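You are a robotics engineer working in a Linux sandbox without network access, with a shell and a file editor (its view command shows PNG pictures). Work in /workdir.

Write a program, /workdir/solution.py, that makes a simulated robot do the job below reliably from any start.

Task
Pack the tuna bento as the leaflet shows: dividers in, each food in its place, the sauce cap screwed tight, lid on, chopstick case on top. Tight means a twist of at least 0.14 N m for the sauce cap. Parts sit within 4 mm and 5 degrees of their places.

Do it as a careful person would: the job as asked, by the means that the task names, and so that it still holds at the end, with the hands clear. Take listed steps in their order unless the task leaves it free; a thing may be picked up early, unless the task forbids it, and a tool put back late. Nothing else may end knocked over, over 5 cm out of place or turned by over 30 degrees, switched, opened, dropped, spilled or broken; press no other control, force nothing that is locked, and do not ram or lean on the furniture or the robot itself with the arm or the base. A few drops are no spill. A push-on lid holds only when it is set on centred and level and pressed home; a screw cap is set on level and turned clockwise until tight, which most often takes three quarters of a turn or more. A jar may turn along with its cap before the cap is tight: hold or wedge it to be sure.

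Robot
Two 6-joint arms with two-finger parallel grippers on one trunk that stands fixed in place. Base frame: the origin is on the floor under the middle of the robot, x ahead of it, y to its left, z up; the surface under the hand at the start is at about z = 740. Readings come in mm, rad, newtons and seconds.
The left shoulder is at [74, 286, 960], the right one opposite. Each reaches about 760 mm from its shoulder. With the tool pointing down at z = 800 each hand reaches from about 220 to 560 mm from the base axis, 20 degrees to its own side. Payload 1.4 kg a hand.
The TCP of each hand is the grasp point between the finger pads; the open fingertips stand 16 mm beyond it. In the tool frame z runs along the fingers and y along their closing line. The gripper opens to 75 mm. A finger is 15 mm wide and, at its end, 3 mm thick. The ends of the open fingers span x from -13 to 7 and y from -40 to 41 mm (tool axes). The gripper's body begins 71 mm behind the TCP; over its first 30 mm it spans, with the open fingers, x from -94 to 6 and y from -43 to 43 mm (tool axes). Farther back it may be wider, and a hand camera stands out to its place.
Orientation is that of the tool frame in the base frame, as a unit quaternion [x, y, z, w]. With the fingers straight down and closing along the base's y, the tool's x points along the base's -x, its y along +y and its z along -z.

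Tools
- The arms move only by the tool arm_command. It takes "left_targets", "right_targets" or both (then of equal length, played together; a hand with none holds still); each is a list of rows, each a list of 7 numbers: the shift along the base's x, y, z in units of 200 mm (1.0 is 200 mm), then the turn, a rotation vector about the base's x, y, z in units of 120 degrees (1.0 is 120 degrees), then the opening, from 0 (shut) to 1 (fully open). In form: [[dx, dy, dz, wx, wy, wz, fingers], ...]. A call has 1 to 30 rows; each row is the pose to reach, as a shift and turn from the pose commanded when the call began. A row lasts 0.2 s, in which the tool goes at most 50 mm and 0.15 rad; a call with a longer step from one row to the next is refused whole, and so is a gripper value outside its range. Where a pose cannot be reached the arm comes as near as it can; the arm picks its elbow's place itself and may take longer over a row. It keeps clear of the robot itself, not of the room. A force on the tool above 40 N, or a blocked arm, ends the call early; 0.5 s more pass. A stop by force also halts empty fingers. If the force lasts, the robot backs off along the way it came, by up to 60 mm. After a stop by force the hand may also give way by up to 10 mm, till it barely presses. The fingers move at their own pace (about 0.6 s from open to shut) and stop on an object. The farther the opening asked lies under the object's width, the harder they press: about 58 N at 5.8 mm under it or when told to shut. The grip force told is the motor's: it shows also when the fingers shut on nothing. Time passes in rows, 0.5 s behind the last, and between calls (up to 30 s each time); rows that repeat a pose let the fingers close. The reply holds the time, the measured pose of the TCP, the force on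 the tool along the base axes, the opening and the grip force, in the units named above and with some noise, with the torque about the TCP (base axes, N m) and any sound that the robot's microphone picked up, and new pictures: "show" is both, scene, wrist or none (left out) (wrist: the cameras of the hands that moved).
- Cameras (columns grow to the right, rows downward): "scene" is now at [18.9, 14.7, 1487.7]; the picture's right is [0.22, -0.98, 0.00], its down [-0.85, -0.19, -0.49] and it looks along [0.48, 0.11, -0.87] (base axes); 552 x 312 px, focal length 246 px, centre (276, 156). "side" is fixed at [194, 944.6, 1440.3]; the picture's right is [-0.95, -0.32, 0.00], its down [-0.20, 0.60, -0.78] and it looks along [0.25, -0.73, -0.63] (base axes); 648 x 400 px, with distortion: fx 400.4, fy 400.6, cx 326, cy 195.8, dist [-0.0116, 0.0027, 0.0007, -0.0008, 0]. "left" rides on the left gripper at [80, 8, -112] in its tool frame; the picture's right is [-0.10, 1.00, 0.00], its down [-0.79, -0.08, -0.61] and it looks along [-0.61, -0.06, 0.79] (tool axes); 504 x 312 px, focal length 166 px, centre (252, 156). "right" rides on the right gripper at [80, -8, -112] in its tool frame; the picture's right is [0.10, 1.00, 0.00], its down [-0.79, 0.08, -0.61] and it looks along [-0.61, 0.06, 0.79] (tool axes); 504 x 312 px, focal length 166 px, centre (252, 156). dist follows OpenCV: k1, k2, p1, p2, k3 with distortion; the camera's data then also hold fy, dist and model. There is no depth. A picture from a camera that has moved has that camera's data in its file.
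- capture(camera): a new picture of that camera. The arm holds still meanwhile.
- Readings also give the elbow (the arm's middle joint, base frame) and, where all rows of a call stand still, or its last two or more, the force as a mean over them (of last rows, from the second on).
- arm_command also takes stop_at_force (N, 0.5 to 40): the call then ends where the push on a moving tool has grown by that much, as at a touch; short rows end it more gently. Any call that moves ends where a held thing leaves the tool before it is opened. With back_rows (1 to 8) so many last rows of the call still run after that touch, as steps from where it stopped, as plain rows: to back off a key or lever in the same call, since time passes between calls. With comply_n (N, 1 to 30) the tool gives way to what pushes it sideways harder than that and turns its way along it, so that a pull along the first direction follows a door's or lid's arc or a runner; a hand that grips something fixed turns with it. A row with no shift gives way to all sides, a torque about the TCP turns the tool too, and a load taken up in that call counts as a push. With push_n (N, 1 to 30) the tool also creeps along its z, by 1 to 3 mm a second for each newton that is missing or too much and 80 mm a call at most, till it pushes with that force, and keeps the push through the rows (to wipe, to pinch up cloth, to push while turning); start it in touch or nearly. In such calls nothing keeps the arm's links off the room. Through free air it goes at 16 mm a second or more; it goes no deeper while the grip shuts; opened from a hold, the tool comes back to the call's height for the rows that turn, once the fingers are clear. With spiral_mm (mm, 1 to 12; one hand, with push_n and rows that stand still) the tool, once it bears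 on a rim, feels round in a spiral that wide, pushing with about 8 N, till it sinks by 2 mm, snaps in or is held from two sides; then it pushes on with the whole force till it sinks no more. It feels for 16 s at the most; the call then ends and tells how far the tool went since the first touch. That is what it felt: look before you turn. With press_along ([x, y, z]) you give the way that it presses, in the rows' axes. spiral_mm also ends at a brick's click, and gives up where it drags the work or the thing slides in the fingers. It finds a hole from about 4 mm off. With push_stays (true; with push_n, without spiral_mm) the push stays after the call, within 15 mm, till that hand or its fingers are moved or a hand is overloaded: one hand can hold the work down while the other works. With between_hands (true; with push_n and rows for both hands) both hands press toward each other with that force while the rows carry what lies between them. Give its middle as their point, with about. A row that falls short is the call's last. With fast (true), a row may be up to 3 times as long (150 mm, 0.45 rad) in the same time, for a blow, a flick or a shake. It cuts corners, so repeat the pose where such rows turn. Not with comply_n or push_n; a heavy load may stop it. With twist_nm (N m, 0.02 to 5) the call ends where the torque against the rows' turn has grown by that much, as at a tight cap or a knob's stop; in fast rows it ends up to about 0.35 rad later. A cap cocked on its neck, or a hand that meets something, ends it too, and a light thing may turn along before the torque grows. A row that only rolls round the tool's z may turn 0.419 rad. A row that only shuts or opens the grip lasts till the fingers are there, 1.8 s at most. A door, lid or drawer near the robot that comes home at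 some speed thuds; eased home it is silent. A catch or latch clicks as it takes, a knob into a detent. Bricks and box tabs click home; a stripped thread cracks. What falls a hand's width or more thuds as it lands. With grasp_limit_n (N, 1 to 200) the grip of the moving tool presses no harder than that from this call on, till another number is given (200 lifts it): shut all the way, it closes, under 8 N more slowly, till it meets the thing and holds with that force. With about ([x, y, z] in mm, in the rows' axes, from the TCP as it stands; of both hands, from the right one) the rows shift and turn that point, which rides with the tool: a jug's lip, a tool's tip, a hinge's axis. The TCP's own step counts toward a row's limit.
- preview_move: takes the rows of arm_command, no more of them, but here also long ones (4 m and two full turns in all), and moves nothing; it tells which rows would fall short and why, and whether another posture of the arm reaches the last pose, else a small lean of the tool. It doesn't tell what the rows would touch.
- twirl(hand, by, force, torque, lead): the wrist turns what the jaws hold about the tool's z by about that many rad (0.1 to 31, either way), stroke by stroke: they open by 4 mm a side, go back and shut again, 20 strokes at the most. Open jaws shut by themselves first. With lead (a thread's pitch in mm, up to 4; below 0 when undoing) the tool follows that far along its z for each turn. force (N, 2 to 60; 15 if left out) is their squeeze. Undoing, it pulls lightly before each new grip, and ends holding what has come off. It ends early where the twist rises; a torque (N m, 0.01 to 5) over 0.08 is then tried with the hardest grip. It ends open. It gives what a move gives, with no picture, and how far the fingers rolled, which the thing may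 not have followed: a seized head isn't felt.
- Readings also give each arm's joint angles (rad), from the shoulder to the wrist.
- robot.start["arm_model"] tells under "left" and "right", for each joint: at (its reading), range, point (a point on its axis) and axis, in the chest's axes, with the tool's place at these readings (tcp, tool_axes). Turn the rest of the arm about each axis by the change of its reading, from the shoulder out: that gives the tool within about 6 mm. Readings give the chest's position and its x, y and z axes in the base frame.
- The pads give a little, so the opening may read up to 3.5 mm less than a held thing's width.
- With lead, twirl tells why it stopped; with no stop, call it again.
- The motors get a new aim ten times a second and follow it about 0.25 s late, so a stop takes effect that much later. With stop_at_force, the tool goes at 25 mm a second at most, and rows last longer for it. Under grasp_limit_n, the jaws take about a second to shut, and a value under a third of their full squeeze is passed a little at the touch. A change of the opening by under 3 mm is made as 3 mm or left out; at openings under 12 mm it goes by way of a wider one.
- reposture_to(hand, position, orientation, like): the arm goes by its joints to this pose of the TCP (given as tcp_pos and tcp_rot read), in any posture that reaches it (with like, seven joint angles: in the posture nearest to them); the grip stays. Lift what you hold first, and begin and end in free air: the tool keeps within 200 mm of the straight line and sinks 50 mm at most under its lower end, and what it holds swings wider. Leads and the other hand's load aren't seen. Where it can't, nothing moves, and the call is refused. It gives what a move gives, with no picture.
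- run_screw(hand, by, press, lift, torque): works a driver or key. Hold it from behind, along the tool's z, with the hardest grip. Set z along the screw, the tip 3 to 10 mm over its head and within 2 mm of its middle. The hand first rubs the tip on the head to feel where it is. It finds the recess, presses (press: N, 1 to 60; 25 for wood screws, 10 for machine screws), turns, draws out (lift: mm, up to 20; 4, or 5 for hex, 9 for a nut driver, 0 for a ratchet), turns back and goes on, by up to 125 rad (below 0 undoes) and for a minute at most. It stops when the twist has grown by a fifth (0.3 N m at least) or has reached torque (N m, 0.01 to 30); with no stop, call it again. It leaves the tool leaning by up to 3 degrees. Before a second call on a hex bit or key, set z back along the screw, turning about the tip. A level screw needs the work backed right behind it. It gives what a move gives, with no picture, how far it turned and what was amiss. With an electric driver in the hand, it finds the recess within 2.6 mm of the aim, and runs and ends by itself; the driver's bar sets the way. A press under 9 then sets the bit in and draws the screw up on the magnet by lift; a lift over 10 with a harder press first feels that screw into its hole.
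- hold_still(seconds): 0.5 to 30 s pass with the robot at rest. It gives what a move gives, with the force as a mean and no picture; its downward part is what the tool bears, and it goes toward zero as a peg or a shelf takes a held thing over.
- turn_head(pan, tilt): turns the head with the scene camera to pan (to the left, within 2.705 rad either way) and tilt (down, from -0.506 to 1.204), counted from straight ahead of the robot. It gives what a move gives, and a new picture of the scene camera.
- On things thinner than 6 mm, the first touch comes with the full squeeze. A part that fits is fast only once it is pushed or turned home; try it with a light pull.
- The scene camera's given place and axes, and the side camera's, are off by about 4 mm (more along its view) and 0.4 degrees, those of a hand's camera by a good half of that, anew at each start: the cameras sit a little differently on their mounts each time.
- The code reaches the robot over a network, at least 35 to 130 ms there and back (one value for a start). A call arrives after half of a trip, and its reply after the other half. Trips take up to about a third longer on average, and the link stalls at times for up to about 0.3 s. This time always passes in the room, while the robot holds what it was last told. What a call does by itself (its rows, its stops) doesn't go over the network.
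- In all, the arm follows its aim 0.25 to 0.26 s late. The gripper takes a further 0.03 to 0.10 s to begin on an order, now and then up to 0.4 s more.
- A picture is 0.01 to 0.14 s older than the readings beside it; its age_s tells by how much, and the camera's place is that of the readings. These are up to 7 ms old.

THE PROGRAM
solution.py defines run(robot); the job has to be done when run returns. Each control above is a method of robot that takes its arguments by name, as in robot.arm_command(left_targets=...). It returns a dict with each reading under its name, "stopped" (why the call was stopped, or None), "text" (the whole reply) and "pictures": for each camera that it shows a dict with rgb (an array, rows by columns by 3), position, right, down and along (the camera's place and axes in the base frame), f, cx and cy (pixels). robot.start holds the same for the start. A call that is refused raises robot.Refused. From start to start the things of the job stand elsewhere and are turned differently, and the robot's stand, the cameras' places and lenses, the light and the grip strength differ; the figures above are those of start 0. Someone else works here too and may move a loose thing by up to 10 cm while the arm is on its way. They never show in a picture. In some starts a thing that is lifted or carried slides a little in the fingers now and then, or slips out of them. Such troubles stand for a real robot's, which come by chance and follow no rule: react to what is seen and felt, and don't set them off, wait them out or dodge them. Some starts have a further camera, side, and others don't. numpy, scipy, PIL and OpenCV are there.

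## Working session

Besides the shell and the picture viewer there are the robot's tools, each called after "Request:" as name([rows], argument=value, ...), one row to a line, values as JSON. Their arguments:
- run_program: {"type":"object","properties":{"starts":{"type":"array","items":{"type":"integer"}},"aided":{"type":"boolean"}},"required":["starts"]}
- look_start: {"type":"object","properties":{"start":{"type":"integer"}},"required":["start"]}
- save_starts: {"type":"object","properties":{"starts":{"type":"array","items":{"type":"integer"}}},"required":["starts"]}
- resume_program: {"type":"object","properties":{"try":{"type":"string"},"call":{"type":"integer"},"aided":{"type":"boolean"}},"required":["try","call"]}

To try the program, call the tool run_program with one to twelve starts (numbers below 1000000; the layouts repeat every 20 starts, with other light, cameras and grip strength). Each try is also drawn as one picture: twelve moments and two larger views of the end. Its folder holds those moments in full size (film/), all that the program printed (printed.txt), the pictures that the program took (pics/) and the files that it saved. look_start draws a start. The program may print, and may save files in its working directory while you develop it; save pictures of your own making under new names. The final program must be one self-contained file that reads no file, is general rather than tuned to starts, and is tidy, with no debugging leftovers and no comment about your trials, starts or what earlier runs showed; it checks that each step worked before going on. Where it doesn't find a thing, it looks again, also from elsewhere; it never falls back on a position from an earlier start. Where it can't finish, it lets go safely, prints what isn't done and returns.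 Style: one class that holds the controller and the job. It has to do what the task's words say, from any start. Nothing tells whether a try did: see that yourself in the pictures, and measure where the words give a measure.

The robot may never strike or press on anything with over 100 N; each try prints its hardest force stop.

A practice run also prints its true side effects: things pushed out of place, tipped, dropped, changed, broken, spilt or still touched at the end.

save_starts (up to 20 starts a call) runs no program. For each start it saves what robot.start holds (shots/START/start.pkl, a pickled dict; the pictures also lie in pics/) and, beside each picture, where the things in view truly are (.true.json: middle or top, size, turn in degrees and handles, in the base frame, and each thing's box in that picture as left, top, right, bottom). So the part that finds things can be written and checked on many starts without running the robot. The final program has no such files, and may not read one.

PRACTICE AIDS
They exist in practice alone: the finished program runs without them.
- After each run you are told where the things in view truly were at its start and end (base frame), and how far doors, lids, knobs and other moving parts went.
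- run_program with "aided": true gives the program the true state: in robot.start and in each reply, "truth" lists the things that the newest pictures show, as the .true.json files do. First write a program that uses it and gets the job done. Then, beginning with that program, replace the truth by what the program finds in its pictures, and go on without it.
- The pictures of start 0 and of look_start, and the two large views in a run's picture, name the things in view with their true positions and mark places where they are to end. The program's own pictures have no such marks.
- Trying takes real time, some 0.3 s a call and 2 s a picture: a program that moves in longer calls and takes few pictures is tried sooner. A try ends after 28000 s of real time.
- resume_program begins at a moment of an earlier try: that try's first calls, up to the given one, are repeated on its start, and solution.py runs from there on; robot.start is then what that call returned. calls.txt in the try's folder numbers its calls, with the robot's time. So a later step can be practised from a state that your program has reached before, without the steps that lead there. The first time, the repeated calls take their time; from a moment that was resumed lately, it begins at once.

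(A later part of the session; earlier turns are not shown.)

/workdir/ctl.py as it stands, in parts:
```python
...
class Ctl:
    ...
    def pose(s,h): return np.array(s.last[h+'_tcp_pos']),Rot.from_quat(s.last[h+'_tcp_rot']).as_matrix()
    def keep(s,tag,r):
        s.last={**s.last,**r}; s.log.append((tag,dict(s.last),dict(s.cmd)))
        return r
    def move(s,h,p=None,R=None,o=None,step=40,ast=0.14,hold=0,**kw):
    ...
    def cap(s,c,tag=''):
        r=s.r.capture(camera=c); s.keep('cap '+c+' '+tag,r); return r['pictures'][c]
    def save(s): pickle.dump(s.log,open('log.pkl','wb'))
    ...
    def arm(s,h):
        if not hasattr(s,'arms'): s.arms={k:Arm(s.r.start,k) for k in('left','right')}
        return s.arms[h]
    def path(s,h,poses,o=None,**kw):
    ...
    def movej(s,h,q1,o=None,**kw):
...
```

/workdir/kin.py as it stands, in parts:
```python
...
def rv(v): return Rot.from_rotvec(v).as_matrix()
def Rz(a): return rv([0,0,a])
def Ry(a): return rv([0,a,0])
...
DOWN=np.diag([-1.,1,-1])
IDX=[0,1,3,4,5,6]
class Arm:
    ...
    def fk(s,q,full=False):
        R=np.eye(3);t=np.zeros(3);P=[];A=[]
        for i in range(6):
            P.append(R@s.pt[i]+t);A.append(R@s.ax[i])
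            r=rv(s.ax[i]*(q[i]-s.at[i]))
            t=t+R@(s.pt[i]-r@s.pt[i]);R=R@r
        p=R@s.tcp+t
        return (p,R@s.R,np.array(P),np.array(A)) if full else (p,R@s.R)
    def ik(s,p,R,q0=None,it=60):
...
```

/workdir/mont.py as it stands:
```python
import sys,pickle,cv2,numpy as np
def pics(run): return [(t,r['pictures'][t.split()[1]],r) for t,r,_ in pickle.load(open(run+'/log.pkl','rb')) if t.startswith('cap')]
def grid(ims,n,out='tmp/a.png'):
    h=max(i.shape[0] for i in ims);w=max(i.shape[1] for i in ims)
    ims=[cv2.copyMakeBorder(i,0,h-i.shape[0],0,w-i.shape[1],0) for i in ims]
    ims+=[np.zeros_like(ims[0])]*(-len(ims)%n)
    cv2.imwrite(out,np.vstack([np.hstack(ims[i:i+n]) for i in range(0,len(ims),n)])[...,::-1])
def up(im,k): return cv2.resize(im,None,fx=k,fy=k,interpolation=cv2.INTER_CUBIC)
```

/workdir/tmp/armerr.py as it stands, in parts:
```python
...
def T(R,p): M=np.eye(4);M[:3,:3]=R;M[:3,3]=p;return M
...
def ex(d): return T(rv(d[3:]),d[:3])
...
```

View /workdir/tmp/a.png

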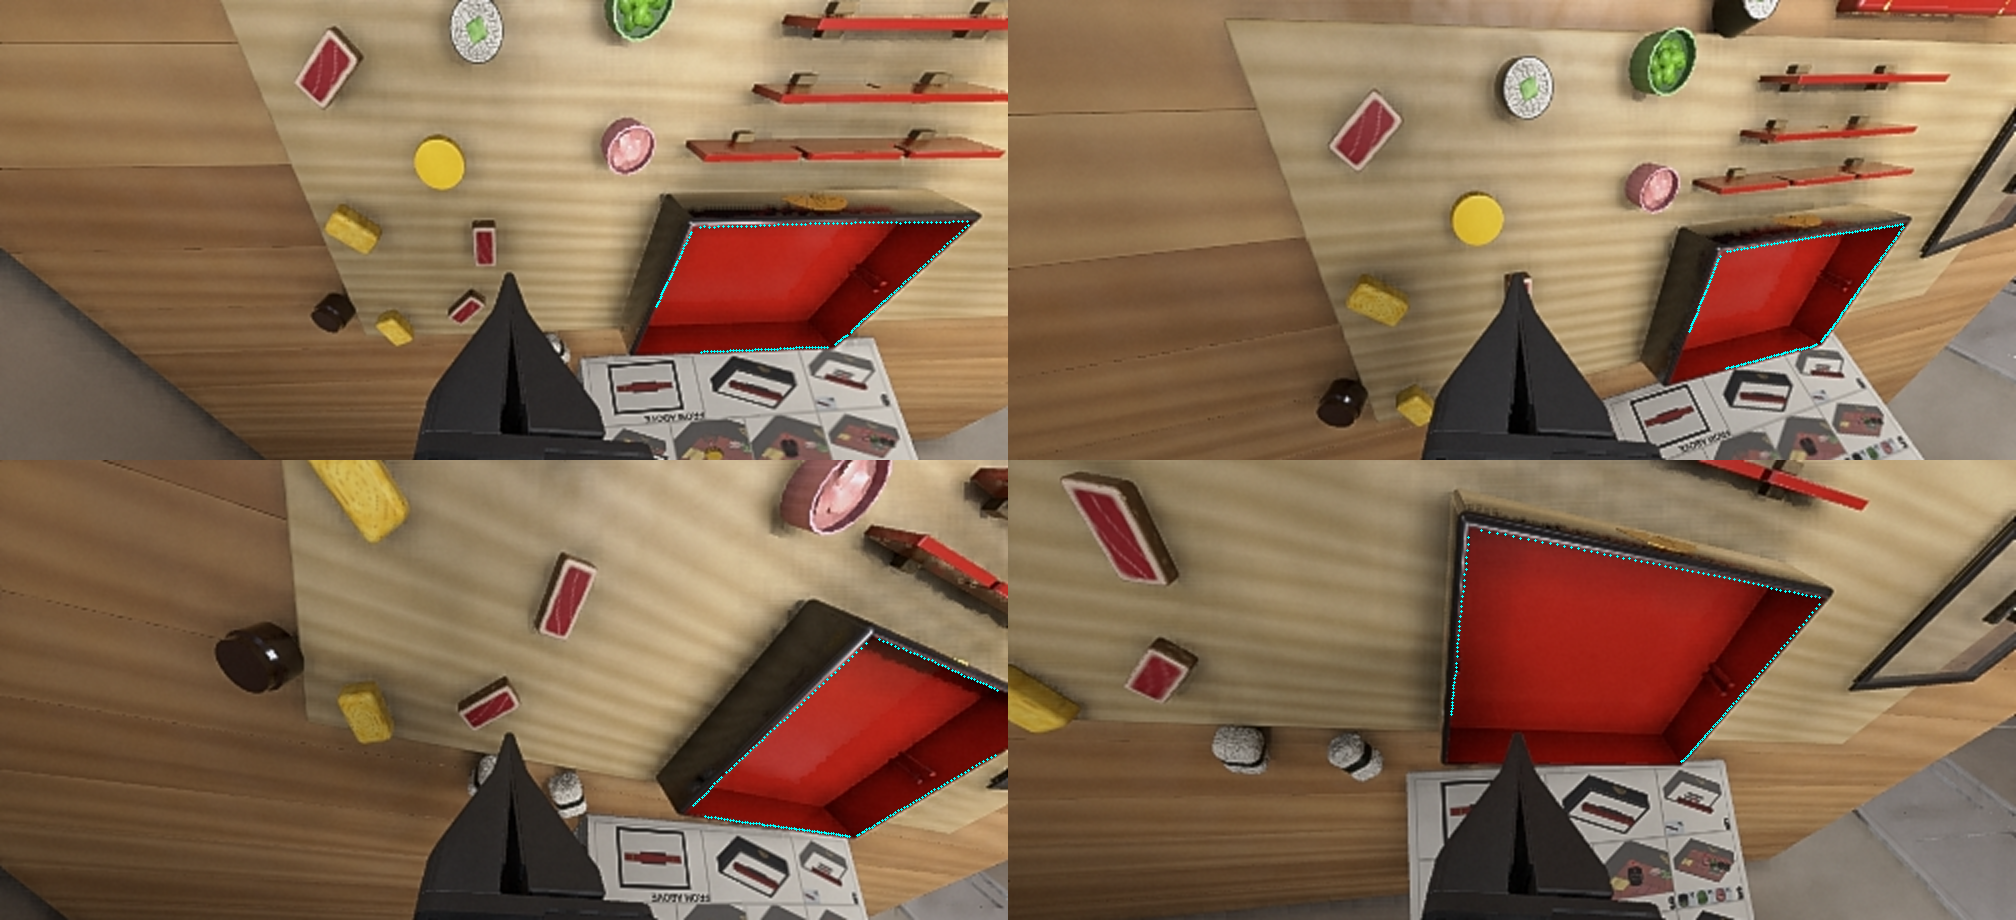

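```bash
cd /workdir; cat > tmp/armfit.py <<'E'
import sys; sys.path.insert(0,'/workdir'); sys.path.insert(0,'/workdir/tmp')
from armerr import *
from scipy.optimize import least_squares
st=pickle.load(open('shots/4/start.pkl','rb'))
TB=T(Rz(-np.pi/2),[470,20,750])
G=dict(off=range(6),g=range(7,11),he=range(12,18),box=range(18,22),dim=[22,23],lens=[24,25],rho=[26],gl=[30,31],dl=[27],ml=range(33,39),sin=range(39,51),geo=range(51,69),sc=range(69,75))
sig=np.ones(75)*3; sig[15:18]=.3; sig[12:15]=2.5; sig[18:21]=.5; sig[21]=.4
for run in ('runs/007_start4','runs/007_start24'):
  DD=pickle.load(open(run+'/fit.pkl','rb'))
  for h in('left','right'):
    a=Arm(st,h); D=[];seen=[];prev=None;sg=[]
    for d in DD:
        if d[0]!=h: continue
        if prev is not None and 'box' in d[1] and sum(d[7])>110 and d[6]<0.2 and not any(np.abs(d[2]-s).max()<.03 for s in seen): D.append(d); seen.append(d[2]); sg.append(np.clip((d[2]-prev)/.02,-1,1))
        prev=d[2]
    pre=[]
    for d in D:
        q,_=a.ik(d[3][:3,3],d[3][:3,:3],d[2]); p,R,P,A=a.fk(q,True)
        cm=[(P[1]+P[2])/2,(P[2]+P[3])/2,P[3],P[4],P[5]+R@[0,0,40]]; ms=[1.4,1.0,0.45,0.4,0.7]
        tau=np.array([sum(m*np.cross(c-P[j],[0,0,-9.81e-3])@A[j] for k,(m,c) in enumerate(zip(ms,cm)) if k+1>=j) for j in range(6)])
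        pre.append((P,A,tau,q))
    def res(x,per=False):
        out=[]
        for d,(P,A,tau,q),s in zip(D,pre,sg):
            dq=np.radians(x[:6]+x[6:12]*tau+x[33:39]*s+x[39:45]*np.sin(q)+x[45:51]*np.cos(q)+x[69:75]*q); dq[3:5]+=np.radians(x[30:32]*np.tanh(tau[3:5]/.1))
            M=np.eye(4)
            for j in range(6): r=rv(A[j]*dq[j]); M=M@T(r,P[j]-r@P[j])
            C=M@d[3]@d[4]@ex(np.r_[x[12:15],np.radians(x[15:18])])
            Mb=np.linalg.inv(C)@TB@ex(np.r_[x[18:21],0,0,np.radians(x[21])])
            U,tg,n=[k[::3] for k in d[8]]; Q=(U*[119.5+x[22],84+x[23],55-x[26]])@Mb[:3,:3].T+Mb[:3,3]
            xy=Q[:,:2]/Q[:,2:]; r2=(xy**2).sum(1)[:,None]; uv=xy*(1+x[25]*.01*r2)*(166.2+x[24])+[251.5,155.5]
            gp=np.c_[n*166.2/Q[:,2:],-(n*Q[:,:2]).sum(1)*166.2/Q[:,2]**2]
            out.append(((tg-uv)*n).sum(1)-x[26]*np.linalg.norm(gp,axis=1)-x[27])
        return out if per else np.r_[np.concatenate(out),x/sig*2]
    base='off he box dim rho dl '
    for name in(base,base+'ml',base+'g',base+'g ml',base+'g ml gl',base+'g ml sc',base+'g ml lens',base+'g ml sin'):
        idx=sum([list(G[k]) for k in name.split()],[])
        def f(z): x=np.zeros(75);x[idx]=z;return res(x)
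        r=least_squares(f,np.zeros(len(idx)),loss='soft_l1',f_scale=.5,max_nfev=8); x=np.zeros(75);x[idx]=r.x
        e=np.concatenate(res(x,True)); print(run[-2:],h,name[len(base):],'rms %.2f med %.2f'%(e.std(),np.median(abs(e))),*[f'{k}{x[list(G[k])]}' for k in (name.split() if name==base+'g ml' else name.split()[8:])])
E
time python3 tmp/armfit.py
```

```text
t4 left  rms 1.24 med 0.72
t4 left ml rms 1.50 med 0.68
t4 left g rms 2.68 med 1.66
t4 left g ml rms 3.60 med 2.10 off[-0.26 -0.02 -0.04 -0.1   0.14  0.58] he[-0.04 -0.04 -0.05  0.15  0.17 -0.5 ] box[ 0.02  0.    0.01 -0.12] dim[-0.03 -0.09] rho[0.12] dl[0.14] g[ 0.01 -0.17  0.    0.06] ml[ 0.17  0.06 -0.11 -0.18 -0.34 -0.07]
t4 left g ml gl rms 4.24 med 2.51 gl[-0.03  0.13]
t4 left g ml sc rms 2.40 med 1.24 sc[ 0.19  0.12 -0.09 -0.19  0.09 -0.5 ]
t4 left g ml lens rms 3.60 med 2.11 lens[-0.03 -0.05]
t4 left g ml sin rms 2.23 med 1.12 sin[ 0.15  0.1   0.02 -0.19  0.23 -0.38  0.   -0.18  0.09 -0.07  0.29  0.57]
t4 right  rms 1.11 med 0.66
t4 right ml rms 0.79 med 0.45
t4 right g rms 1.09 med 0.65
t4 right g ml rms 0.76 med 0.44 off[-0.35  0.04  0.43  0.39 -0.5  -0.93] he[-0.62 -0.69 -0.76  0.17 -0.25  0.28] box[-0.03 -0.06  0.04 -0.26] dim[ 0.15 -0.64] rho[0.54] dl[0.56] g[ 0.06 -0.21  0.77  0.42] ml[-0.09 -0.08  0.   -0.14 -0.23 -0.23]
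t4 right g ml gl rms 0.71 med 0.41 gl[0.03 0.08]
t4 right g ml sc rms 0.66 med 0.36 sc[-0.15  0.8   0.04  0.05 -0.23  0.12]
t4 right g ml lens rms 0.73 med 0.42 lens[-0.78 -0.06]
t4 right g ml sin rms 0.63 med 0.34 sin[ 0.26  0.28 -0.36 -0.02 -0.48 -0.02  0.76  0.11  0.21  0.53  0.23  0.14]
24 left  rms 1.34 med 0.72
24 left ml rms 1.20 med 0.67
24 left g rms 1.41 med 0.73
24 left g ml rms 2.54 med 1.40 off[-0.45 -0.1  -0.04 -0.19  0.28  0.87] he[ 0.   -0.06 -0.09  0.09  0.69 -0.58] box[ 0.06  0.04  0.02 -0.22] dim[-0.1  -0.17] rho[0.32] dl[0.41] g[ 0.02 -0.15  0.02  0.11] ml[ 0.1   0.15  0.01 -0.24 -0.44 -0.32]
24 left g ml gl rms 1.15 med 0.59 gl[0.11 0.13]
24 left g ml sc rms 1.69 med 0.81 sc[ 0.38  0.21 -0.2  -0.33  0.09 -0.41]
24 left g ml lens rms 2.54 med 1.41 lens[-0.07 -0.09]
24 left g ml sin rms 1.14 med 0.55 sin[ 0.12  0.45  0.27 -0.75  0.66  0.03  0.2  -0.62  0.09  0.13  0.4   0.41]
24 right  rms 1.20 med 0.76
24 right ml rms 0.84 med 0.42
24 right g rms 1.20 med 0.74
24 right g ml rms 0.81 med 0.39 off[-0.38 -0.15  0.63  0.19 -0.55 -0.33] he[ 1.06 -2.36 -1.87 -0.49  0.47 -0.51] box[ 0.04 -0.12  0.24 -0.41] dim[ 0.53 -0.63] rho[-0.24] dl[0.74] g[ 0.06 -0.18  0.42  0.64] ml[-0.   -0.05 -0.03 -0.17 -0.22 -0.26]
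24 right g ml gl rms 0.76 med 0.38 gl[0.53 0.15]
24 right g ml sc rms 0.90 med 0.51 sc[-0.24  0.14 -0.   -0.01 -0.33  0.11]
24 right g ml lens rms 0.83 med 0.40 lens[-1.03 -0.03]
24 right g ml sin rms 0.88 med 0.45 sin[-0.22  0.05  0.07 -0.56 -0.08 -0.05  0.47  0.23  0.32  0.3   0.37  0.13]
real	0m45.616s
user	1m7.108s
sys	0m0.116s
```

```bash
cd /workdir; export OMP_NUM_THREADS=1 OPENBLAS_NUM_THREADS=1; python3 - <<'E'
s=open('tmp/armfit.py').read()
s=s.replace("r=least_squares(f,np.zeros(len(idx)),loss='soft_l1',f_scale=.5,max_nfev=8); x=np.zeros(75);x[idx]=r.x","""z=np.zeros(len(idx))
        for it in range(4):
            r=f(z); J=np.array([(f(z+1e-3*e)-r)/1e-3 for e in np.eye(len(z))]).T; dz=0*z
            for k in range(8):
                w=1/np.sqrt(1+((r+J@dz)/.5)**2); w[-75:]=1; dz=-np.linalg.solve(J.T@(J*w[:,None]),J.T@(w*r))
            z+=dz
        x=np.zeros(75);x[idx]=z
        if name==base+'g ml gl': print('   per image',np.array([np.sqrt((e**2).mean()) for e in res(x,True)]))""").replace("for name in(base,base+'ml',base+'g',base+'g ml',base+'g ml gl',base+'g ml sc',base+'g ml lens',base+'g ml sin')","for name in(base+'ml',base+'g ml',base+'g ml gl',base+'g ml sc',base+'g ml sin')").replace("('runs/007_start4','runs/007_start24')","('runs/007_start4',)")
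open('tmp/armfit.py','w').write(s)
E
time python3 tmp/armfit.py; python3 tmp/armerr.py runs/007_start4 left | grep lash | tail -12
```

```text
t4 left ml rms 1.00 med 0.52
t4 left g ml rms 0.86 med 0.40 off[ 0.56 -1.43  1.74 -1.84  1.03  3.7 ] he[-0.93 -0.06 -0.24 -0.16 -0.14 -0.11] box[ 0.32  0.53  0.18 -0.15] dim[-2.25 -2.61] rho[0.16] dl[0.06] g[ 0.1  -0.2   0.8   0.14] ml[-0.16 -0.07 -0.04 -0.11 -0.22 -0.19]
   per image [0.51 0.47 0.4  0.37 0.56 0.5  3.18 0.37 0.4  0.7  0.87 0.72 1.35 2.18 0.58 0.45 0.36 0.39 0.78 0.4  0.72 0.48 0.73 0.32 0.85 0.74 1.09 0.25 0.37 1.4  0.19 0.89 0.87
 0.35 0.27 1.49 0.87 0.37 0.58 0.32 0.59]
t4 left g ml gl rms 0.85 med 0.37 gl[0.11 0.11]
t4 left g ml sc rms 0.82 med 0.39 sc[-0.21  1.44 -0.58 -0.28  0.15  0.09]
t4 left g ml sin rms 0.83 med 0.38 sin[-0.1  -0.05  0.19 -0.08  0.92  0.06  0.28 -0.49  0.27 -0.63 -0.05  0.2 ]
t4 right ml rms 0.73 med 0.43
t4 right g ml rms 0.65 med 0.38 off[-0.32 -0.07  1.1   0.38 -0.41 -0.53] he[-1.98 -2.76 -2.   -0.33  0.09  0.04] box[-0.09  0.04  0.23 -0.28] dim[-0.2  -1.35] rho[0.05] dl[0.33] g[ 0.07 -0.33  0.74  0.2 ] ml[-0.07 -0.08 -0.   -0.17 -0.22 -0.21]
   per image [0.27 0.21 0.31 0.5  0.28 1.3  0.69 0.3  0.4  0.46 1.37 0.49 0.8  0.44 0.27 0.85 1.15 0.4  0.73 0.49 0.94 0.59 0.51 0.35 0.27 0.44 0.36 0.43 0.66 0.69 0.76 0.46 0.72
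 0.54 0.58 0.58 0.5  0.61 0.34 0.87 0.34 0.19 0.56 1.32]
t4 right g ml gl rms 0.65 med 0.38 gl[-0.    0.05]
t4 right g ml sc rms 0.62 med 0.36 sc[ 0.08  1.76  0.2   0.31 -0.12  0.13]
t4 right g ml sin rms 0.59 med 0.32 sin[ 0.83  2.11 -0.47 -0.06 -0.37 -0.02  1.17  0.2  -0.04  0.49  0.28  0.07]
left lash01   [ 0.64 -0.06  2.15  1.05  1.73 -1.17] dp [-9.15  3.41  9.61] dr [-0.44 -2.47  3.26] 0.12 [4, 58, 60, 12]
left lash0-1  [ 0.61 -0.07  2.15  1.05  1.73 -1.17] dp [-8.51  6.06 10.  ] dr [-0.41 -2.4   3.67] 0.11 [0, 58, 60, 7]
left lash11   [ 0.62 -0.06  2.15  1.05  1.73 -1.17] dp [-2.95  6.43 10.15] dr [-0.77 -1.68  3.17] 0.13 [0, 59, 60, 9]
left lash1-1  [ 0.62 -0.09  2.15  1.05  1.73 -1.17] dp [-11.36   4.04   9.96] dr [-0.25 -2.86  3.93] 0.12 [0, 59, 60, 4]
left lash21   [ 0.62 -0.09  2.18  1.05  1.73 -1.17] dp [-8.48  6.14 11.28] dr [-0.38 -2.33  3.6 ] 0.12 [2, 58, 60, 13]
left lash2-1  [ 0.62 -0.09  2.15  1.05  1.73 -1.17] dp [-9.07  4.91  9.19] dr [-0.52 -2.55  3.71] 0.12 [0, 59, 60, 4]
left lash31   [ 0.62 -0.09  2.15  1.08  1.73 -1.17] dp [-9.55  5.18 10.67] dr [-0.28 -2.5   3.65] 0.11 [2, 57, 60, 9]
left lash3-1  [ 0.62 -0.09  2.15  1.04  1.73 -1.17] dp [-14.06   3.     9.06] dr [-0.15 -3.27  4.12] 0.11 [0, 58, 60, 4]
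left lash41   [ 0.62 -0.09  2.15  1.04  1.74 -1.17] dp [-12.95   4.3   10.77] dr [-0.2  -2.97  3.91] 0.12 [0, 57, 60, 3]
left lash4-1  [ 0.62 -0.08  2.15  1.04  1.7  -1.17] dp [-8.85  4.52  9.84] dr [-0.58 -2.27  3.61] 0.11 [4, 57, 60, 9]
left lash51   [ 0.62 -0.08  2.15  1.04  1.71 -1.16] dp [-9.17  5.2  10.78] dr [-0.51 -2.22  3.63] 0.14 [3, 57, 60, 7]
left lash5-1  [ 0.62 -0.08  2.15  1.05  1.71 -1.2 ] dp [-8.55  4.68  9.53] dr [-0.51 -2.34  3.45] 0.11 [5, 57, 60, 13]
real	0m8.615s
user	0m8.520s
sys	0m0.064s
```

```bash
cd /workdir; export OMP_NUM_THREADS=1 OPENBLAS_NUM_THREADS=1; cat > tmp/track.py <<'E'
import sys; sys.path.insert(0,'/workdir')
from kin import *; import pickle
np.set_printoptions(precision=1,suppress=True,linewidth=170)
st=pickle.load(open('shots/4/start.pkl','rb'))
for run in ('007_start4','007_start24'):
  L=pickle.load(open(f'runs/{run}/log.pkl','rb'))
  for h in('left','right'):
    a=Arm(st,h); prev=None; rows=[]
    for t,r,cmd in L:
        if t!='path '+h: continue
        if any('out of reach' in k for k in r): break
        q=np.array(r[h+'_joint angles'])[IDX]; qc,_=a.ik(*cmd[h],q)
        if prev is not None: rows.append((qc-prev,qc-q,q,r[h+'_ft_force']))
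        prev=qc
    if len(rows)<20: continue
    d,e,q,F=[np.array(x) for x in zip(*rows)]
    print(run,h,len(d))
    for j in range(6):
        up,dn=d[:,j]>.045,d[:,j]<-.045
        print('  j',j,'up %.1f+-%.1f'%(e[up,j].mean()*1e3,e[up,j].std()*1e3),'down %.1f+-%.1f'%(e[dn,j].mean()*1e3,e[dn,j].std()*1e3), 'up:',np.sort(e[up,j]*1e3)[::3],'dn:',np.sort(e[dn,j]*1e3)[::3])
E
python3 tmp/track.py
```

```text
007_start4 left 93
  j 0 up 4.2+-2.4 down -11.0+-3.9 up: [-2.5  2.   2.8  4.1  5.1  5.3  6.2  8.3] dn: [-17.6 -16.6 -12.7 -10.8  -9.8  -8.4  -6.7]
  j 1 up 17.6+-2.8 down -18.5+-7.4 up: [13.5 14.5 15.8 18.5 19.7 21.1] dn: [-35.5 -24.2 -21.2 -18.5 -17.8 -16.1 -10.1]
  j 2 up 15.2+-4.3 down -22.8+-5.1 up: [ 3.9 10.9 12.5 14.2 15.9 16.  16.4 19.2 24.4] dn: [-35.4 -27.  -24.9 -23.5 -21.8 -20.9 -18.4 -13. ]
  j 3 up 24.4+-11.2 down -24.9+-10.2 up: [ 6.4 14.1 18.7 20.4 21.5 23.4 29.9 30.5 58. ] dn: [-48.3 -35.1 -25.5 -19.5 -18.  -11.9]
  j 4 up 26.4+-9.4 down -28.1+-8.0 up: [12.6 18.1 21.1 22.6 26.6 28.2 40.5] dn: [-49.4 -35.9 -32.9 -29.  -27.4 -22.8 -20.9 -17.2]
  j 5 up 23.0+-8.0 down -29.9+-9.0 up: [12.9 15.8 17.  17.8 20.3 23.6 24.4 28.2 37.9] dn: [-53.6 -41.8 -35.  -30.8 -28.5 -24.8 -23.  -21.3 -19.7]
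007_start4 right 93
  j 0 up 4.3+-2.6 down -4.8+-3.0 up: [-1.1  1.6  3.4  4.   4.8  5.4  5.8  6.4] dn: [-12.9  -7.3  -6.3  -4.9  -4.2  -3.4  -0.7]
  j 1 up 22.3+-5.0 down -22.6+-4.9 up: [15.  17.7 18.9 20.8 22.5 26.3 30.1] dn: [-32.  -27.5 -24.9 -22.9 -21.4 -18.9 -16.1]
  j 2 up 12.9+-4.3 down -19.8+-8.4 up: [ 5.3  8.7 10.2 11.7 12.8 15.9 17.9] dn: [-43.  -26.6 -23.1 -19.9 -17.4 -13.6  -8.9]
  j 3 up 21.9+-9.0 down -26.1+-13.6 up: [ 5.  16.3 17.6 19.6 20.9 22.8 25.3 49.3] dn: [-80.1 -29.  -24.5 -23.  -20.4 -18.8 -14.4]
  j 4 up 27.0+-7.0 down -28.6+-9.4 up: [14.  19.7 20.9 24.1 25.2 27.3 29.7 30.9 37.8] dn: [-49.3 -37.6 -35.8 -29.1 -23.  -20.5 -17.8]
  j 5 up 26.3+-12.4 down -24.4+-7.7 up: [ 9.9 15.1 18.6 22.2 22.9 30.5 34.9 47.6] dn: [-43.  -35.1 -27.7 -23.2 -20.8 -19.4 -18.1 -16.1]
007_start24 left 93
  j 0 up 8.4+-4.3 down -5.9+-4.1 up: [-0.5  4.8  6.9  8.6  9.3 10.1 13.2] dn: [-14.5  -8.8  -8.   -6.7  -4.9  -4.6  -2.7]
  j 1 up 22.1+-5.5 down -20.2+-8.4 up: [14.  17.8 19.2 20.7 23.7 24.9 35.6] dn: [-38.4 -28.3 -24.1 -22.2 -18.  -13.2  -6.5]
  j 2 up 15.8+-9.4 down -27.9+-11.6 up: [-10.6   8.4  13.6  16.7  17.7  21.   22.7  25.5] dn: [-67.  -34.9 -30.6 -27.6 -25.9 -23.6 -18.3 -13.1]
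  j 3 up 24.1+-14.3 down -27.0+-13.4 up: [ 4.4 12.8 16.6 18.8 20.7 23.5 28.  51.7] dn: [-57.3 -34.5 -27.8 -25.  -21.  -13.9]
  j 4 up 29.9+-8.8 down -29.0+-7.6 up: [18.6 20.7 24.1 26.7 29.5 30.6 41.5 50.6] dn: [-40.9 -37.6 -35.1 -32.  -24.9 -23.5 -19.9 -15.5]
  j 5 up 29.5+-10.5 down -27.2+-11.9 up: [12.8 19.3 21.9 25.8 28.1 30.3 37.  47. ] dn: [-68.2 -39.8 -33.1 -29.8 -28.5 -25.9 -20.9 -18.3 -17.7 -10.6]
007_start24 right 46
  j 0 up 1.3+-3.2 down -5.7+-1.7 up: [-4.4  0.   1.9  4.4] dn: [-9.4 -6.6 -4.6 -3.7]
  j 1 up 24.9+-10.4 down -23.9+-7.5 up: [12.4 19.5 24.  34.4] dn: [-37.  -24.5 -18.4]
  j 2 up 13.8+-10.0 down -23.7+-15.1 up: [ 5.5 10.4 18.4] dn: [-70.9 -25.1 -18.4 -14.6]
  j 3 up 22.6+-12.0 down -27.2+-8.2 up: [11.9 13.9 20.1 25.8] dn: [-45.2 -30.2 -20.3]
  j 4 up 28.0+-7.6 down -30.7+-8.9 up: [17.9 23.  25.2 31.6 42.9] dn: [-52.3 -33.7 -24.6 -23.1]
  j 5 up 24.4+-7.7 down -25.8+-9.7 up: [11.4 22.1 28.5 36. ] dn: [-52.  -30.2 -22.5 -19.1 -16.9]
```

```bash
cd /workdir
cat > solution.py <<'E'
import os,sys,time
sys.path.insert(0,'/workdir')
from ctl import *
np.set_printoptions(precision=1,suppress=True,linewidth=200)
def run(robot):
    c=Ctl(robot); h='right'; a=c.arm(h)
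    q0,_=a.ik(np.array([420,-150,860]),DOWN,c.q(h))
    def qq(): return a.ik(*c.pose(h),c.q(h))[0]
    c.movej(h,q0)
    for j in range(6):
        e=np.eye(6)[j]; out=[]
        c.movej(h,q0-0.06*e); c.movej(h,q0+0.04*e); out.append((c.q(h)-q0)[j]*1e3)
        for t in(.5,1,2): c.keep('h',robot.hold_still(seconds=t)); out.append((c.q(h)-q0)[j]*1e3)
        o2=[]
        for k in [43,46,49,52,40,30,20,15,10,7,4,1,-2,-5,-8,-11,-14]:
            c.path(h,[a.fk(q0+k*1e-3*e)]*2); o2.append((c.q(h)-q0)[j]*1e3)
        print(j,np.array(out),np.array(o2).round().astype(int),c.last[h+'_ft_force'])
        c.movej(h,q0)
    # touch the mat
    c.move(h,[400,-200,800],DOWN,0,hold=2)
    for f in(3,6):
        print('before',c.last[h+'_tcp_pos'],c.last[h+'_ft_force'])
        r=c.move(h,[400,-200,745],step=4,stop_at_force=f)
        print(f,r[h+'_tcp_pos'],r[h+'_ft_force'],r['stopped'])
        c.move(h,c.cmd[h][0],hold=2); print('hold',c.last[h+'_tcp_pos'],c.last[h+'_ft_force'])
        c.move(h,c.cmd[h][0]+[0,0,40],hold=2)
    for z in range(790,735,-4):
        c.move(h,[400,-200,z],hold=2); print(z,c.last[h+'_tcp_pos'],c.last[h+'_ft_force'],c.last[h+'_torque'])
    c.move(h,[400,-200,900])
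    c.move(h,[400,-100,900])
    # look at the fingers with the other hand
    l=c.arm('left')
    for o in(1,0.55):
        for yaw in(0,90,-90):
            c.movej(h,a.ik(np.array([380,-60,880]),Rz(np.radians(yaw))@DOWN,c.q(h))[0],o)
            R=Rz(-np.pi/2)@Ry(-np.radians(65))@DOWN
            q,e=l.ik(np.array([380,85,860]),R,c.q('left')); 
            if e>1:print(e)
            c.movej('left',q,0); c.keep('h',robot.hold_still(seconds=.5)); c.cap('left','fingers')
    c.save()
E
```

```text
(no output)
```

Request:
run_program(starts=[4], aided=true)

```text
start 4: the program ran to its end; ended at 226 s after 186 calls; force stops 0; side effects: none; picture: runs/008_start4/film.png
truly, at the start (base frame, mm): bento box middle [470.0, 20.0, 777.0], turned -90.0 degrees; long divider middle [343.0, 20.0, 767.0], turned -90.0 degrees; bento lid middle [344.0, 408.0, 761.0], turned 9.0 degrees; short divider middle [305.0, 20.0, 767.0], turned -90.0 degrees; short divider middle [267.0, 20.0, 767.0], turned -90.0 degrees; rice ball middle [601.0, -179.0, 754.0], turned 128.0 degrees; omelette slice middle [410.0, -382.0, 761.0], turned -42.0 degrees; cucumber roll middle [224.0, -105.0, 757.0], turned -155.0 degrees; rice ball middle [589.0, -266.0, 760.0], turned 82.0 degrees; omelette slice middle [541.0, -374.0, 761.0], turned 114.0 degrees; cucumber roll middle [271.0, -264.0, 762.0], turned 25.0 degrees; seared tuna slice middle [292.0, -363.0, 758.0], turned 40.0 degrees; seared tuna slice middle [430.0, -265.0, 758.0], turned -90.0 degrees; seared tuna slice middle [514.0, -289.0, 758.0], turned 47.0 degrees; bean cup middle [258.0, -167.0, 763.0], turned 153.0 degrees; ginger cup middle [340.0, -152.0, 763.0], turned 27.0 degrees
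truly, at the end (base frame, mm): bento box middle [470.0, 20.0, 777.0], turned -90.0 degrees; long divider middle [343.0, 20.0, 767.0], turned -90.0 degrees; bento lid middle [344.0, 408.0, 761.0], turned 9.0 degrees; short divider middle [305.0, 20.0, 767.0], turned -90.0 degrees; short divider middle [267.0, 20.0, 767.0], turned -90.0 degrees; rice ball middle [601.0, -179.0, 754.0], turned 128.0 degrees; omelette slice middle [410.0, -382.0, 761.0], turned -42.0 degrees; cucumber roll middle [224.0, -105.0, 757.0], turned -155.0 degrees; rice ball middle [589.0, -266.0, 760.0], turned 82.0 degrees; omelette slice middle [541.0, -374.0, 761.0], turned 114.0 degrees; cucumber roll middle [271.0, -264.0, 762.0], turned 25.0 degrees; seared tuna slice middle [292.0, -363.0, 758.0], turned 40.0 degrees; seared tuna slice middle [430.0, -265.0, 758.0], turned -90.0 degrees; seared tuna slice middle [514.0, -289.0, 758.0], turned 47.0 degrees; bean cup middle [258.0, -167.0, 763.0], turned 153.0 degrees; ginger cup middle [340.0, -152.0, 763.0], turned 27.0 degrees
0 [35.2 37.2 37.2 37.2] [ 38  40  45  45  40  37  26  21  18  14  12   9   5   4   0  -3 -10] [-3.2, -0.5, -0.1]
1 [21.2 24.2 24.2 24.2] [24 24 24 24 24 24 24 24 24 24 23 23 23 23 21 21 21] [0.9, -0.6, -1.8]
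2 [27.7 29.7 29.7 31.7] [37 37 44 44 42 42 39 35 26 26 26 19 18 18  7  7  2] [0.0, -0.8, -1.5]
3 [19.4 26.4 26.4 26.4] [24 33 33 38 36 34 34 27 17 17 17  8  6  8  8 -1 -1] [0.0, 0.8, -1.4]
4 [16.2 22.2 22.2 22.2] [22 29 29 36 35 33 31 31 24 22 22 16 16  9  7  7  0] [3.5, 1.5, -0.8]
5 [23.5 24.5 24.5 26.5] [26 33 35 38 38 37 35 30 28 21 19 18 11 11  9  4  4] [-0.3, 0.6, -1.1]
before [395.8, -199.1, 792.2] [6.2, 1.5, -2.6]
STOP stopped in row 14 (right hand): the force on the tool changed by as much as was asked; the commanded pose now lies on the row's line, as far along as the tool got
3 [405.6, -196.0, 766.6] [0.6, -0.3, 1.8] stopped in row 14 (right hand): the force on the tool changed by as much as was asked; the commanded pose now lies on the row's line, as far along as the tool got
hold [405.6, -196.0, 766.7] [-0.3, 0.1, 0.3]
before [400.0, -197.1, 795.9] [0.1, 0.3, -2.5]
STOP stopped in row 15 (right hand): the force on the tool changed by as much as was asked; the commanded pose now lies on the row's line, as far along as the tool got
6 [406.1, -195.7, 766.5] [-0.7, 0.0, 0.7] stopped in row 15 (right hand): the force on the tool changed by as much as was asked; the commanded pose now lies on the row's line, as far along as the tool got
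hold [406.1, -195.7, 766.5] [0.4, -0.6, -0.2]
790 [398.5, -198.7, 788.5] [2.9, 2.0, -0.5] [-0.06, 0.06, -0.04]
786 [400.3, -198.4, 787.2] [3.8, 1.0, -0.4] [-0.02, 0.06, -0.04]
782 [401.1, -198.2, 785.6] [1.4, 0.9, 0.9] [-0.05, 0.05, -0.06]
778 [403.0, -198.0, 784.2] [0.4, 0.6, 1.2] [0.01, 0.09, -0.04]
774 [404.7, -197.3, 783.0] [0.2, 1.0, 1.6] [-0.06, 0.07, -0.03]
770 [404.7, -197.2, 779.4] [-0.4, 0.1, 2.2] [-0.05, 0.03, 0.0]
766 [404.5, -197.3, 775.7] [-1.5, 0.9, 3.2] [-0.04, 0.08, -0.04]
762 [405.0, -197.3, 771.1] [-1.2, -0.2, 2.1] [-0.02, 0.06, -0.03]
758 [405.4, -197.1, 768.2] [-0.5, 0.8, 2.2] [0.03, 0.04, -0.05]
754 [405.4, -197.2, 766.0] [-0.3, 1.1, 5.9] [-0.05, 0.09, 0.0]
750 [405.4, -197.3, 765.8] [-0.5, -0.4, 7.0] [-0.07, 0.05, -0.03]
746 [405.4, -197.3, 765.6] [-2.0, -0.8, 10.3] [-0.11, 0.08, -0.04]
742 [405.4, -197.3, 765.4] [-1.7, -0.5, 13.0] [-0.09, 0.05, -0.02]
738 [405.3, -197.3, 765.1] [-3.4, -1.5, 14.7] [-0.08, 0.1, -0.03]
```

```bash
cd /workdir; head -32 runs/008_start4/printed.txt | cut -c1-260; python3 -c "
from mont import *
P=pics('runs/008_start4')
grid([up(p['rgb'][:200,100:400],2) for t,p,r in P],3)
"
```

```text
0 [35.2 37.2 37.2 37.2] [ 38  40  45  45  40  37  26  21  18  14  12   9   5   4   0  -3 -10] [-3.2, -0.5, -0.1]
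1 [21.2 24.2 24.2 24.2] [24 24 24 24 24 24 24 24 24 24 23 23 23 23 21 21 21] [0.9, -0.6, -1.8]
2 [27.7 29.7 29.7 31.7] [37 37 44 44 42 42 39 35 26 26 26 19 18 18  7  7  2] [0.0, -0.8, -1.5]
3 [19.4 26.4 26.4 26.4] [24 33 33 38 36 34 34 27 17 17 17  8  6  8  8 -1 -1] [0.0, 0.8, -1.4]
4 [16.2 22.2 22.2 22.2] [22 29 29 36 35 33 31 31 24 22 22 16 16  9  7  7  0] [3.5, 1.5, -0.8]
5 [23.5 24.5 24.5 26.5] [26 33 35 38 38 37 35 30 28 21 19 18 11 11  9  4  4] [-0.3, 0.6, -1.1]
before [395.8, -199.1, 792.2] [6.2, 1.5, -2.6]
STOP stopped in row 14 (right hand): the force on the tool changed by as much as was asked; the commanded pose now lies on the row's line, as far along as the tool got
3 [405.6, -196.0, 766.6] [0.6, -0.3, 1.8] stopped in row 14 (right hand): the force on the tool changed by as much as was asked; the commanded pose now lies on the row's line, as far along as the tool got
hold [405.6, -196.0, 766.7] [-0.3, 0.1, 0.3]
before [400.0, -197.1, 795.9] [0.1, 0.3, -2.5]
STOP stopped in row 15 (right hand): the force on the tool changed by as much as was asked; the commanded pose now lies on the row's line, as far along as the tool got
6 [406.1, -195.7, 766.5] [-0.7, 0.0, 0.7] stopped in row 15 (right hand): the force on the tool changed by as much as was asked; the commanded pose now lies on the row's line, as far along as the tool got
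hold [406.1, -195.7, 766.5] [0.4, -0.6, -0.2]
790 [398.5, -198.7, 788.5] [2.9, 2.0, -0.5] [-0.06, 0.06, -0.04]
786 [400.3, -198.4, 787.2] [3.8, 1.0, -0.4] [-0.02, 0.06, -0.04]
782 [401.1, -198.2, 785.6] [1.4, 0.9, 0.9] [-0.05, 0.05, -0.06]
778 [403.0, -198.0, 784.2] [0.4, 0.6, 1.2] [0.01, 0.09, -0.04]
774 [404.7, -197.3, 783.0] [0.2, 1.0, 1.6] [-0.06, 0.07, -0.03]
770 [404.7, -197.2, 779.4] [-0.4, 0.1, 2.2] [-0.05, 0.03, 0.0]
766 [404.5, -197.3, 775.7] [-1.5, 0.9, 3.2] [-0.04, 0.08, -0.04]
762 [405.0, -197.3, 771.1] [-1.2, -0.2, 2.1] [-0.02, 0.06, -0.03]
758 [405.4, -197.1, 768.2] [-0.5, 0.8, 2.2] [0.03, 0.04, -0.05]
754 [405.4, -197.2, 766.0] [-0.3, 1.1, 5.9] [-0.05, 0.09, 0.0]
750 [405.4, -197.3, 765.8] [-0.5, -0.4, 7.0] [-0.07, 0.05, -0.03]
746 [405.4, -197.3, 765.6] [-2.0, -0.8, 10.3] [-0.11, 0.08, -0.04]
742 [405.4, -197.3, 765.4] [-1.7, -0.5, 13.0] [-0.09, 0.05, -0.02]
738 [405.3, -197.3, 765.1] [-3.4, -1.5, 14.7] [-0.08, 0.1, -0.03]
```

View /workdir/tmp/a.png

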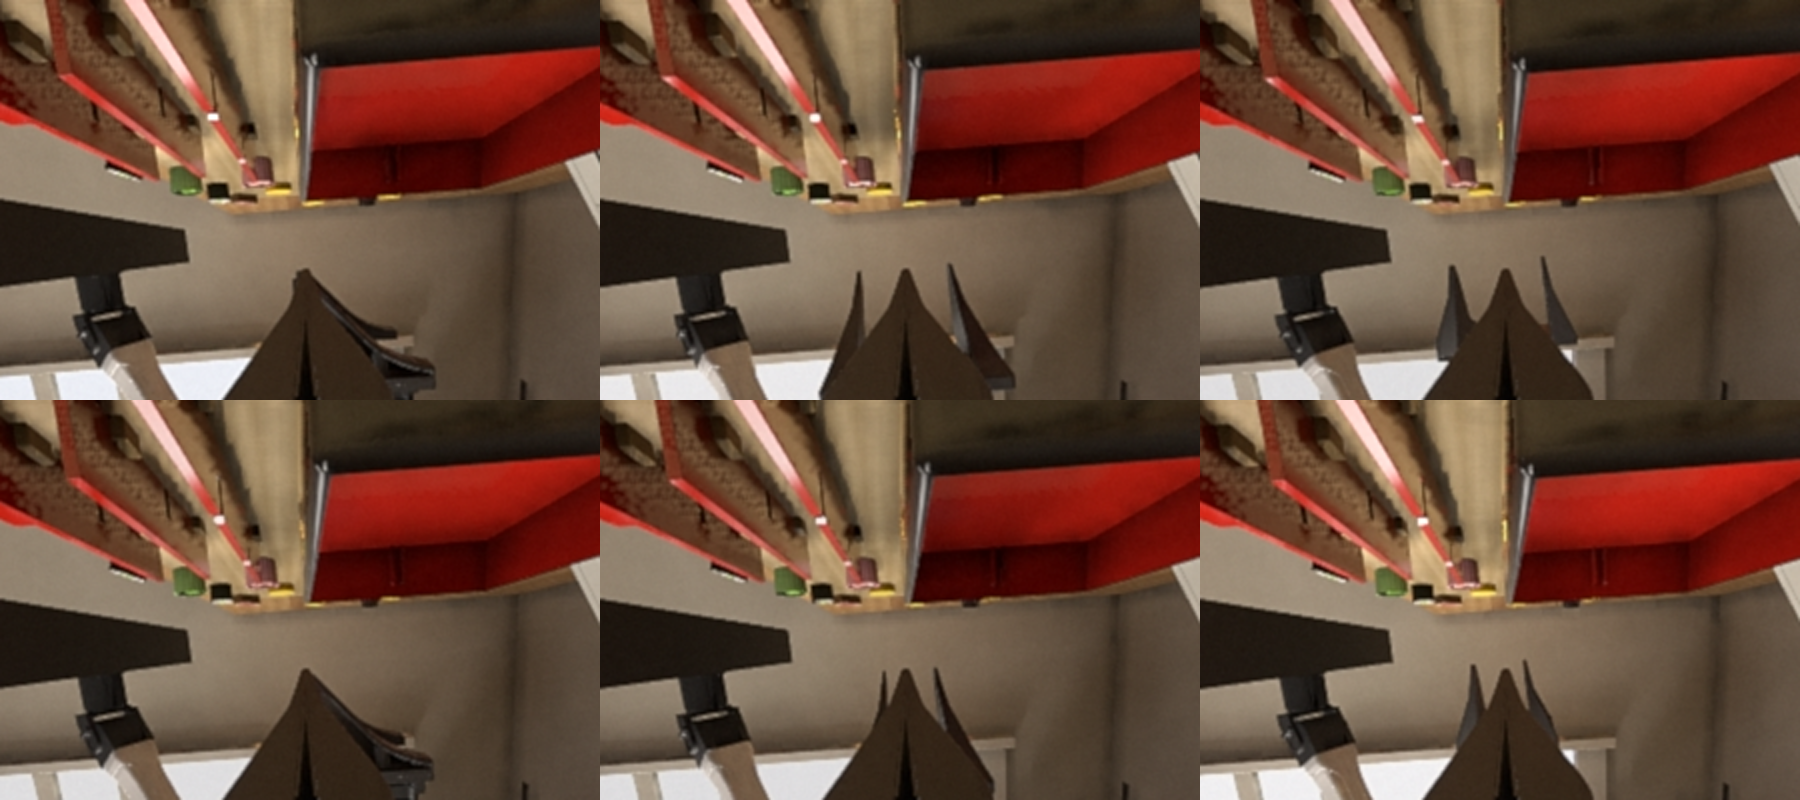

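```bash
cd /workdir; cat > solution.py <<'E'
import os,sys,time
sys.path.insert(0,'/workdir')
from ctl import *
np.set_printoptions(precision=1,suppress=True,linewidth=200)
def run(robot):
    c=Ctl(robot); h='right'; a=c.arm(h); rng=np.random.default_rng(0)
    def qq():
        q=c.q(h); return a.ik(*c.pose(h),q)[0]
    rec=[]
    B=np.array([5,24,14,14,18,16])*1e-3
    q0,_=a.ik(np.array([420,-150,860]),DOWN,c.q(h)); c.movej(h,q0)
    # A: repeatability of the same approach at several speeds
    for n in(3,8,20):
        E=[]
        for k in range(5):
            p=np.array([420,-150,820.])+rng.normal(size=3)*2
            qs=[a.ik(p+[0,0,z],DOWN,q0)[0] for z in np.linspace(40,0,n+1)]
            c.movej(h,qs[0]+[.02,0,0,0,.04,.04]); c.path(h,[a.fk(qs[0])]*2)
            c.path(h,[a.fk(q) for q in qs[1:]+[qs[-1]]*2]); E.append((qq()-qs[-1])*1e3)
        print('n',n,'mean',np.mean(E,0),'sd',np.std(E,0),'travel',(qs[-1]-qs[0])*1e3)
    # B: single small moves of known size with band feed-forward
    for d in(3,6,12,25):
        E=[]
        for k in range(8):
            q=qq(); s=rng.choice([-1,1],6); t=q+s*d*1e-3
            c.path(h,[a.fk(q+s*B*.7),a.fk(t+s*B),a.fk(t+s*B),a.fk(t+s*B)]); E.append((qq()-t)*s*1e3); rec.append((q,s,d,qq()))
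        print('d',d,'mean',np.mean(E,0),'sd',np.std(E,0))
    # C: shake down to the middle of the band
    for amp in(1.6,2.2):
        E=[]
        for k in range(8):
            t=qq()+rng.uniform(-1,1,6)*.01
            c.path(h,[a.fk(t+B*amp*f*(-1)**i) for i,f in enumerate(np.linspace(1,.3,14))]+[a.fk(t)]); E.append((qq()-t)*1e3)
        print('shake',amp,'mean',np.mean(E,0),'sd',np.std(E,0))
    # D: closed loop
    for k in range(10):
        t=qq()+rng.uniform(-1,1,6)*.02; pt,Rt=a.fk(t); out=[]; push=np.zeros(6); last=np.zeros(6)
        for it in range(7):
            q=qq(); e=t-q; s=np.sign(e)*(abs(e)>np.array([1,1.5,2,3,3,4])*1e-3)
            push=np.where(s==last,push+.002,0); last=s
            qc=np.where(s!=0,t+s*(B*.85+push),q)
            c.path(h,[a.fk(qc)]*3); out.append(np.linalg.norm(c.pose(h)[0]-pt))
        print('loop',np.array(out),(qq()-t)*1e3)
E
```

```text
(no output)
```

Request:
run_program(starts=[4], aided=true)

```text
start 4: the program crashed; ended at 124 s after 79 calls; force stops 0; side effects: bento board is still touched; picture: runs/009_start4/film.png
truly, at the start (base frame, mm): bento box middle [470.0, 20.0, 777.0], turned -90.0 degrees; long divider middle [343.0, 20.0, 767.0], turned -90.0 degrees; bento lid middle [344.0, 408.0, 761.0], turned 9.0 degrees; short divider middle [305.0, 20.0, 767.0], turned -90.0 degrees; short divider middle [267.0, 20.0, 767.0], turned -90.0 degrees; rice ball middle [601.0, -179.0, 754.0], turned 128.0 degrees; omelette slice middle [410.0, -382.0, 761.0], turned -42.0 degrees; cucumber roll middle [224.0, -105.0, 757.0], turned -155.0 degrees; rice ball middle [589.0, -266.0, 760.0], turned 82.0 degrees; omelette slice middle [541.0, -374.0, 761.0], turned 114.0 degrees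; cucumber roll middle [271.0, -264.0, 762.0], turned 25.0 degrees; seared tuna slice middle [292.0, -363.0, 758.0], turned 40.0 degrees; seared tuna slice middle [430.0, -265.0, 758.0], turned -90.0 degrees; seared tuna slice middle [514.0, -289.0, 758.0], turned 47.0 degrees; bean cup middle [258.0, -167.0, 763.0], turned 153.0 degrees; ginger cup middle [340.0, -152.0, 763.0], turned 27.0 degrees
truly, at the end (base frame, mm): bento box middle [470.0, 20.0, 777.0], turned -90.0 degrees; long divider middle [343.0, 20.0, 767.0], turned -90.0 degrees; bento lid middle [344.0, 408.0, 761.0], turned 9.0 degrees; short divider middle [305.0, 20.0, 767.0], turned -90.0 degrees; short divider middle [267.0, 20.0, 767.0], turned -90.0 degrees; rice ball middle [601.0, -179.0, 754.0], turned 128.0 degrees; omelette slice middle [410.0, -382.0, 761.0], turned -42.0 degrees; cucumber roll middle [224.0, -105.0, 757.0], turned -155.0 degrees; rice ball middle [589.0, -266.0, 760.0], turned 82.0 degrees; omelette slice middle [541.0, -374.0, 761.0], turned 114.0 degrees; cucumber roll middle [271.0, -264.0, 762.0], turned 25.0 degrees; seared tuna slice middle [292.0, -363.0, 758.0], turned 40.0 degrees; seared tuna slice middle [430.0, -265.0, 758.0], turned -90.0 degrees; seared tuna slice middle [514.0, -289.0, 758.0], turned 47.0 degrees; bean cup middle [258.0, -167.0, 763.0], turned 153.0 degrees; ginger cup middle [340.0, -152.0, 763.0], turned 27.0 degrees
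n 3 mean [  5.3 -23.7 -10.    9.9  13.8  11.1] sd [0.8 2.4 6.8 6.6 1.4 0.7] travel [  -0.    54.2   75.6 -129.9   -0.     0. ]
n 8 mean [  5.7 -25.8  -9.    8.6  14.3  11.9] sd [0.7 2.  3.3 4.1 1.7 1.3] travel [  -0.    52.2   78.1 -130.3   -0.    -0. ]
n 20 mean [  5.4 -24.   -7.8   8.3  14.5  12.1] sd [0.8 2.6 4.1 3.6 1.8 1.3] travel [  -0.    50.8   79.  -129.7    0.    -0. ]
d 3 mean [-0.6 -2.5  8.9  5.3  3.   3.3] sd [1.7 1.8 6.6 6.1 1.9 1.9]
d 6 mean [ 0.3 -4.3 -2.3  2.3  2.8  2.2] sd [1.6 2.6 4.7 4.6 3.  1.9]
d 12 mean [-1.4 -1.4  1.8  1.1  3.5  3.3] sd [1.5 5.  7.9 5.  2.1 1.3]
d 25 mean [ 1.7 -1.5 -1.5  0.1  3.2  3.4] sd [1.1 4.5 7.4 3.9 1.8 2.3]
Traceback (most recent call last):
  File "solution.py", line 33, in run
    c.path(h,[a.fk(t+B*amp*f*(-1)**i) for i,f in enumerate(np.linspace(1,.3,14))]+[a.fk(t)]); E.append((qq()-t)*1e3)
    ~~~~~~^^^^^^^^^^^^^^^^^^^^^^^^^^^^^^^^^^^^^^^^^^^^^^^^^^^^^^^^^^^^^^^^^^^^^^^^^^^^^^^^^^
  File "/workdir/ctl.py", line 43, in path
    r=s.r.arm_command(**{h+'_targets':[[float(x) for x in row] for row in rows]},**kw)
Refused: row 2 steps farther than a row can; nothing moved
```

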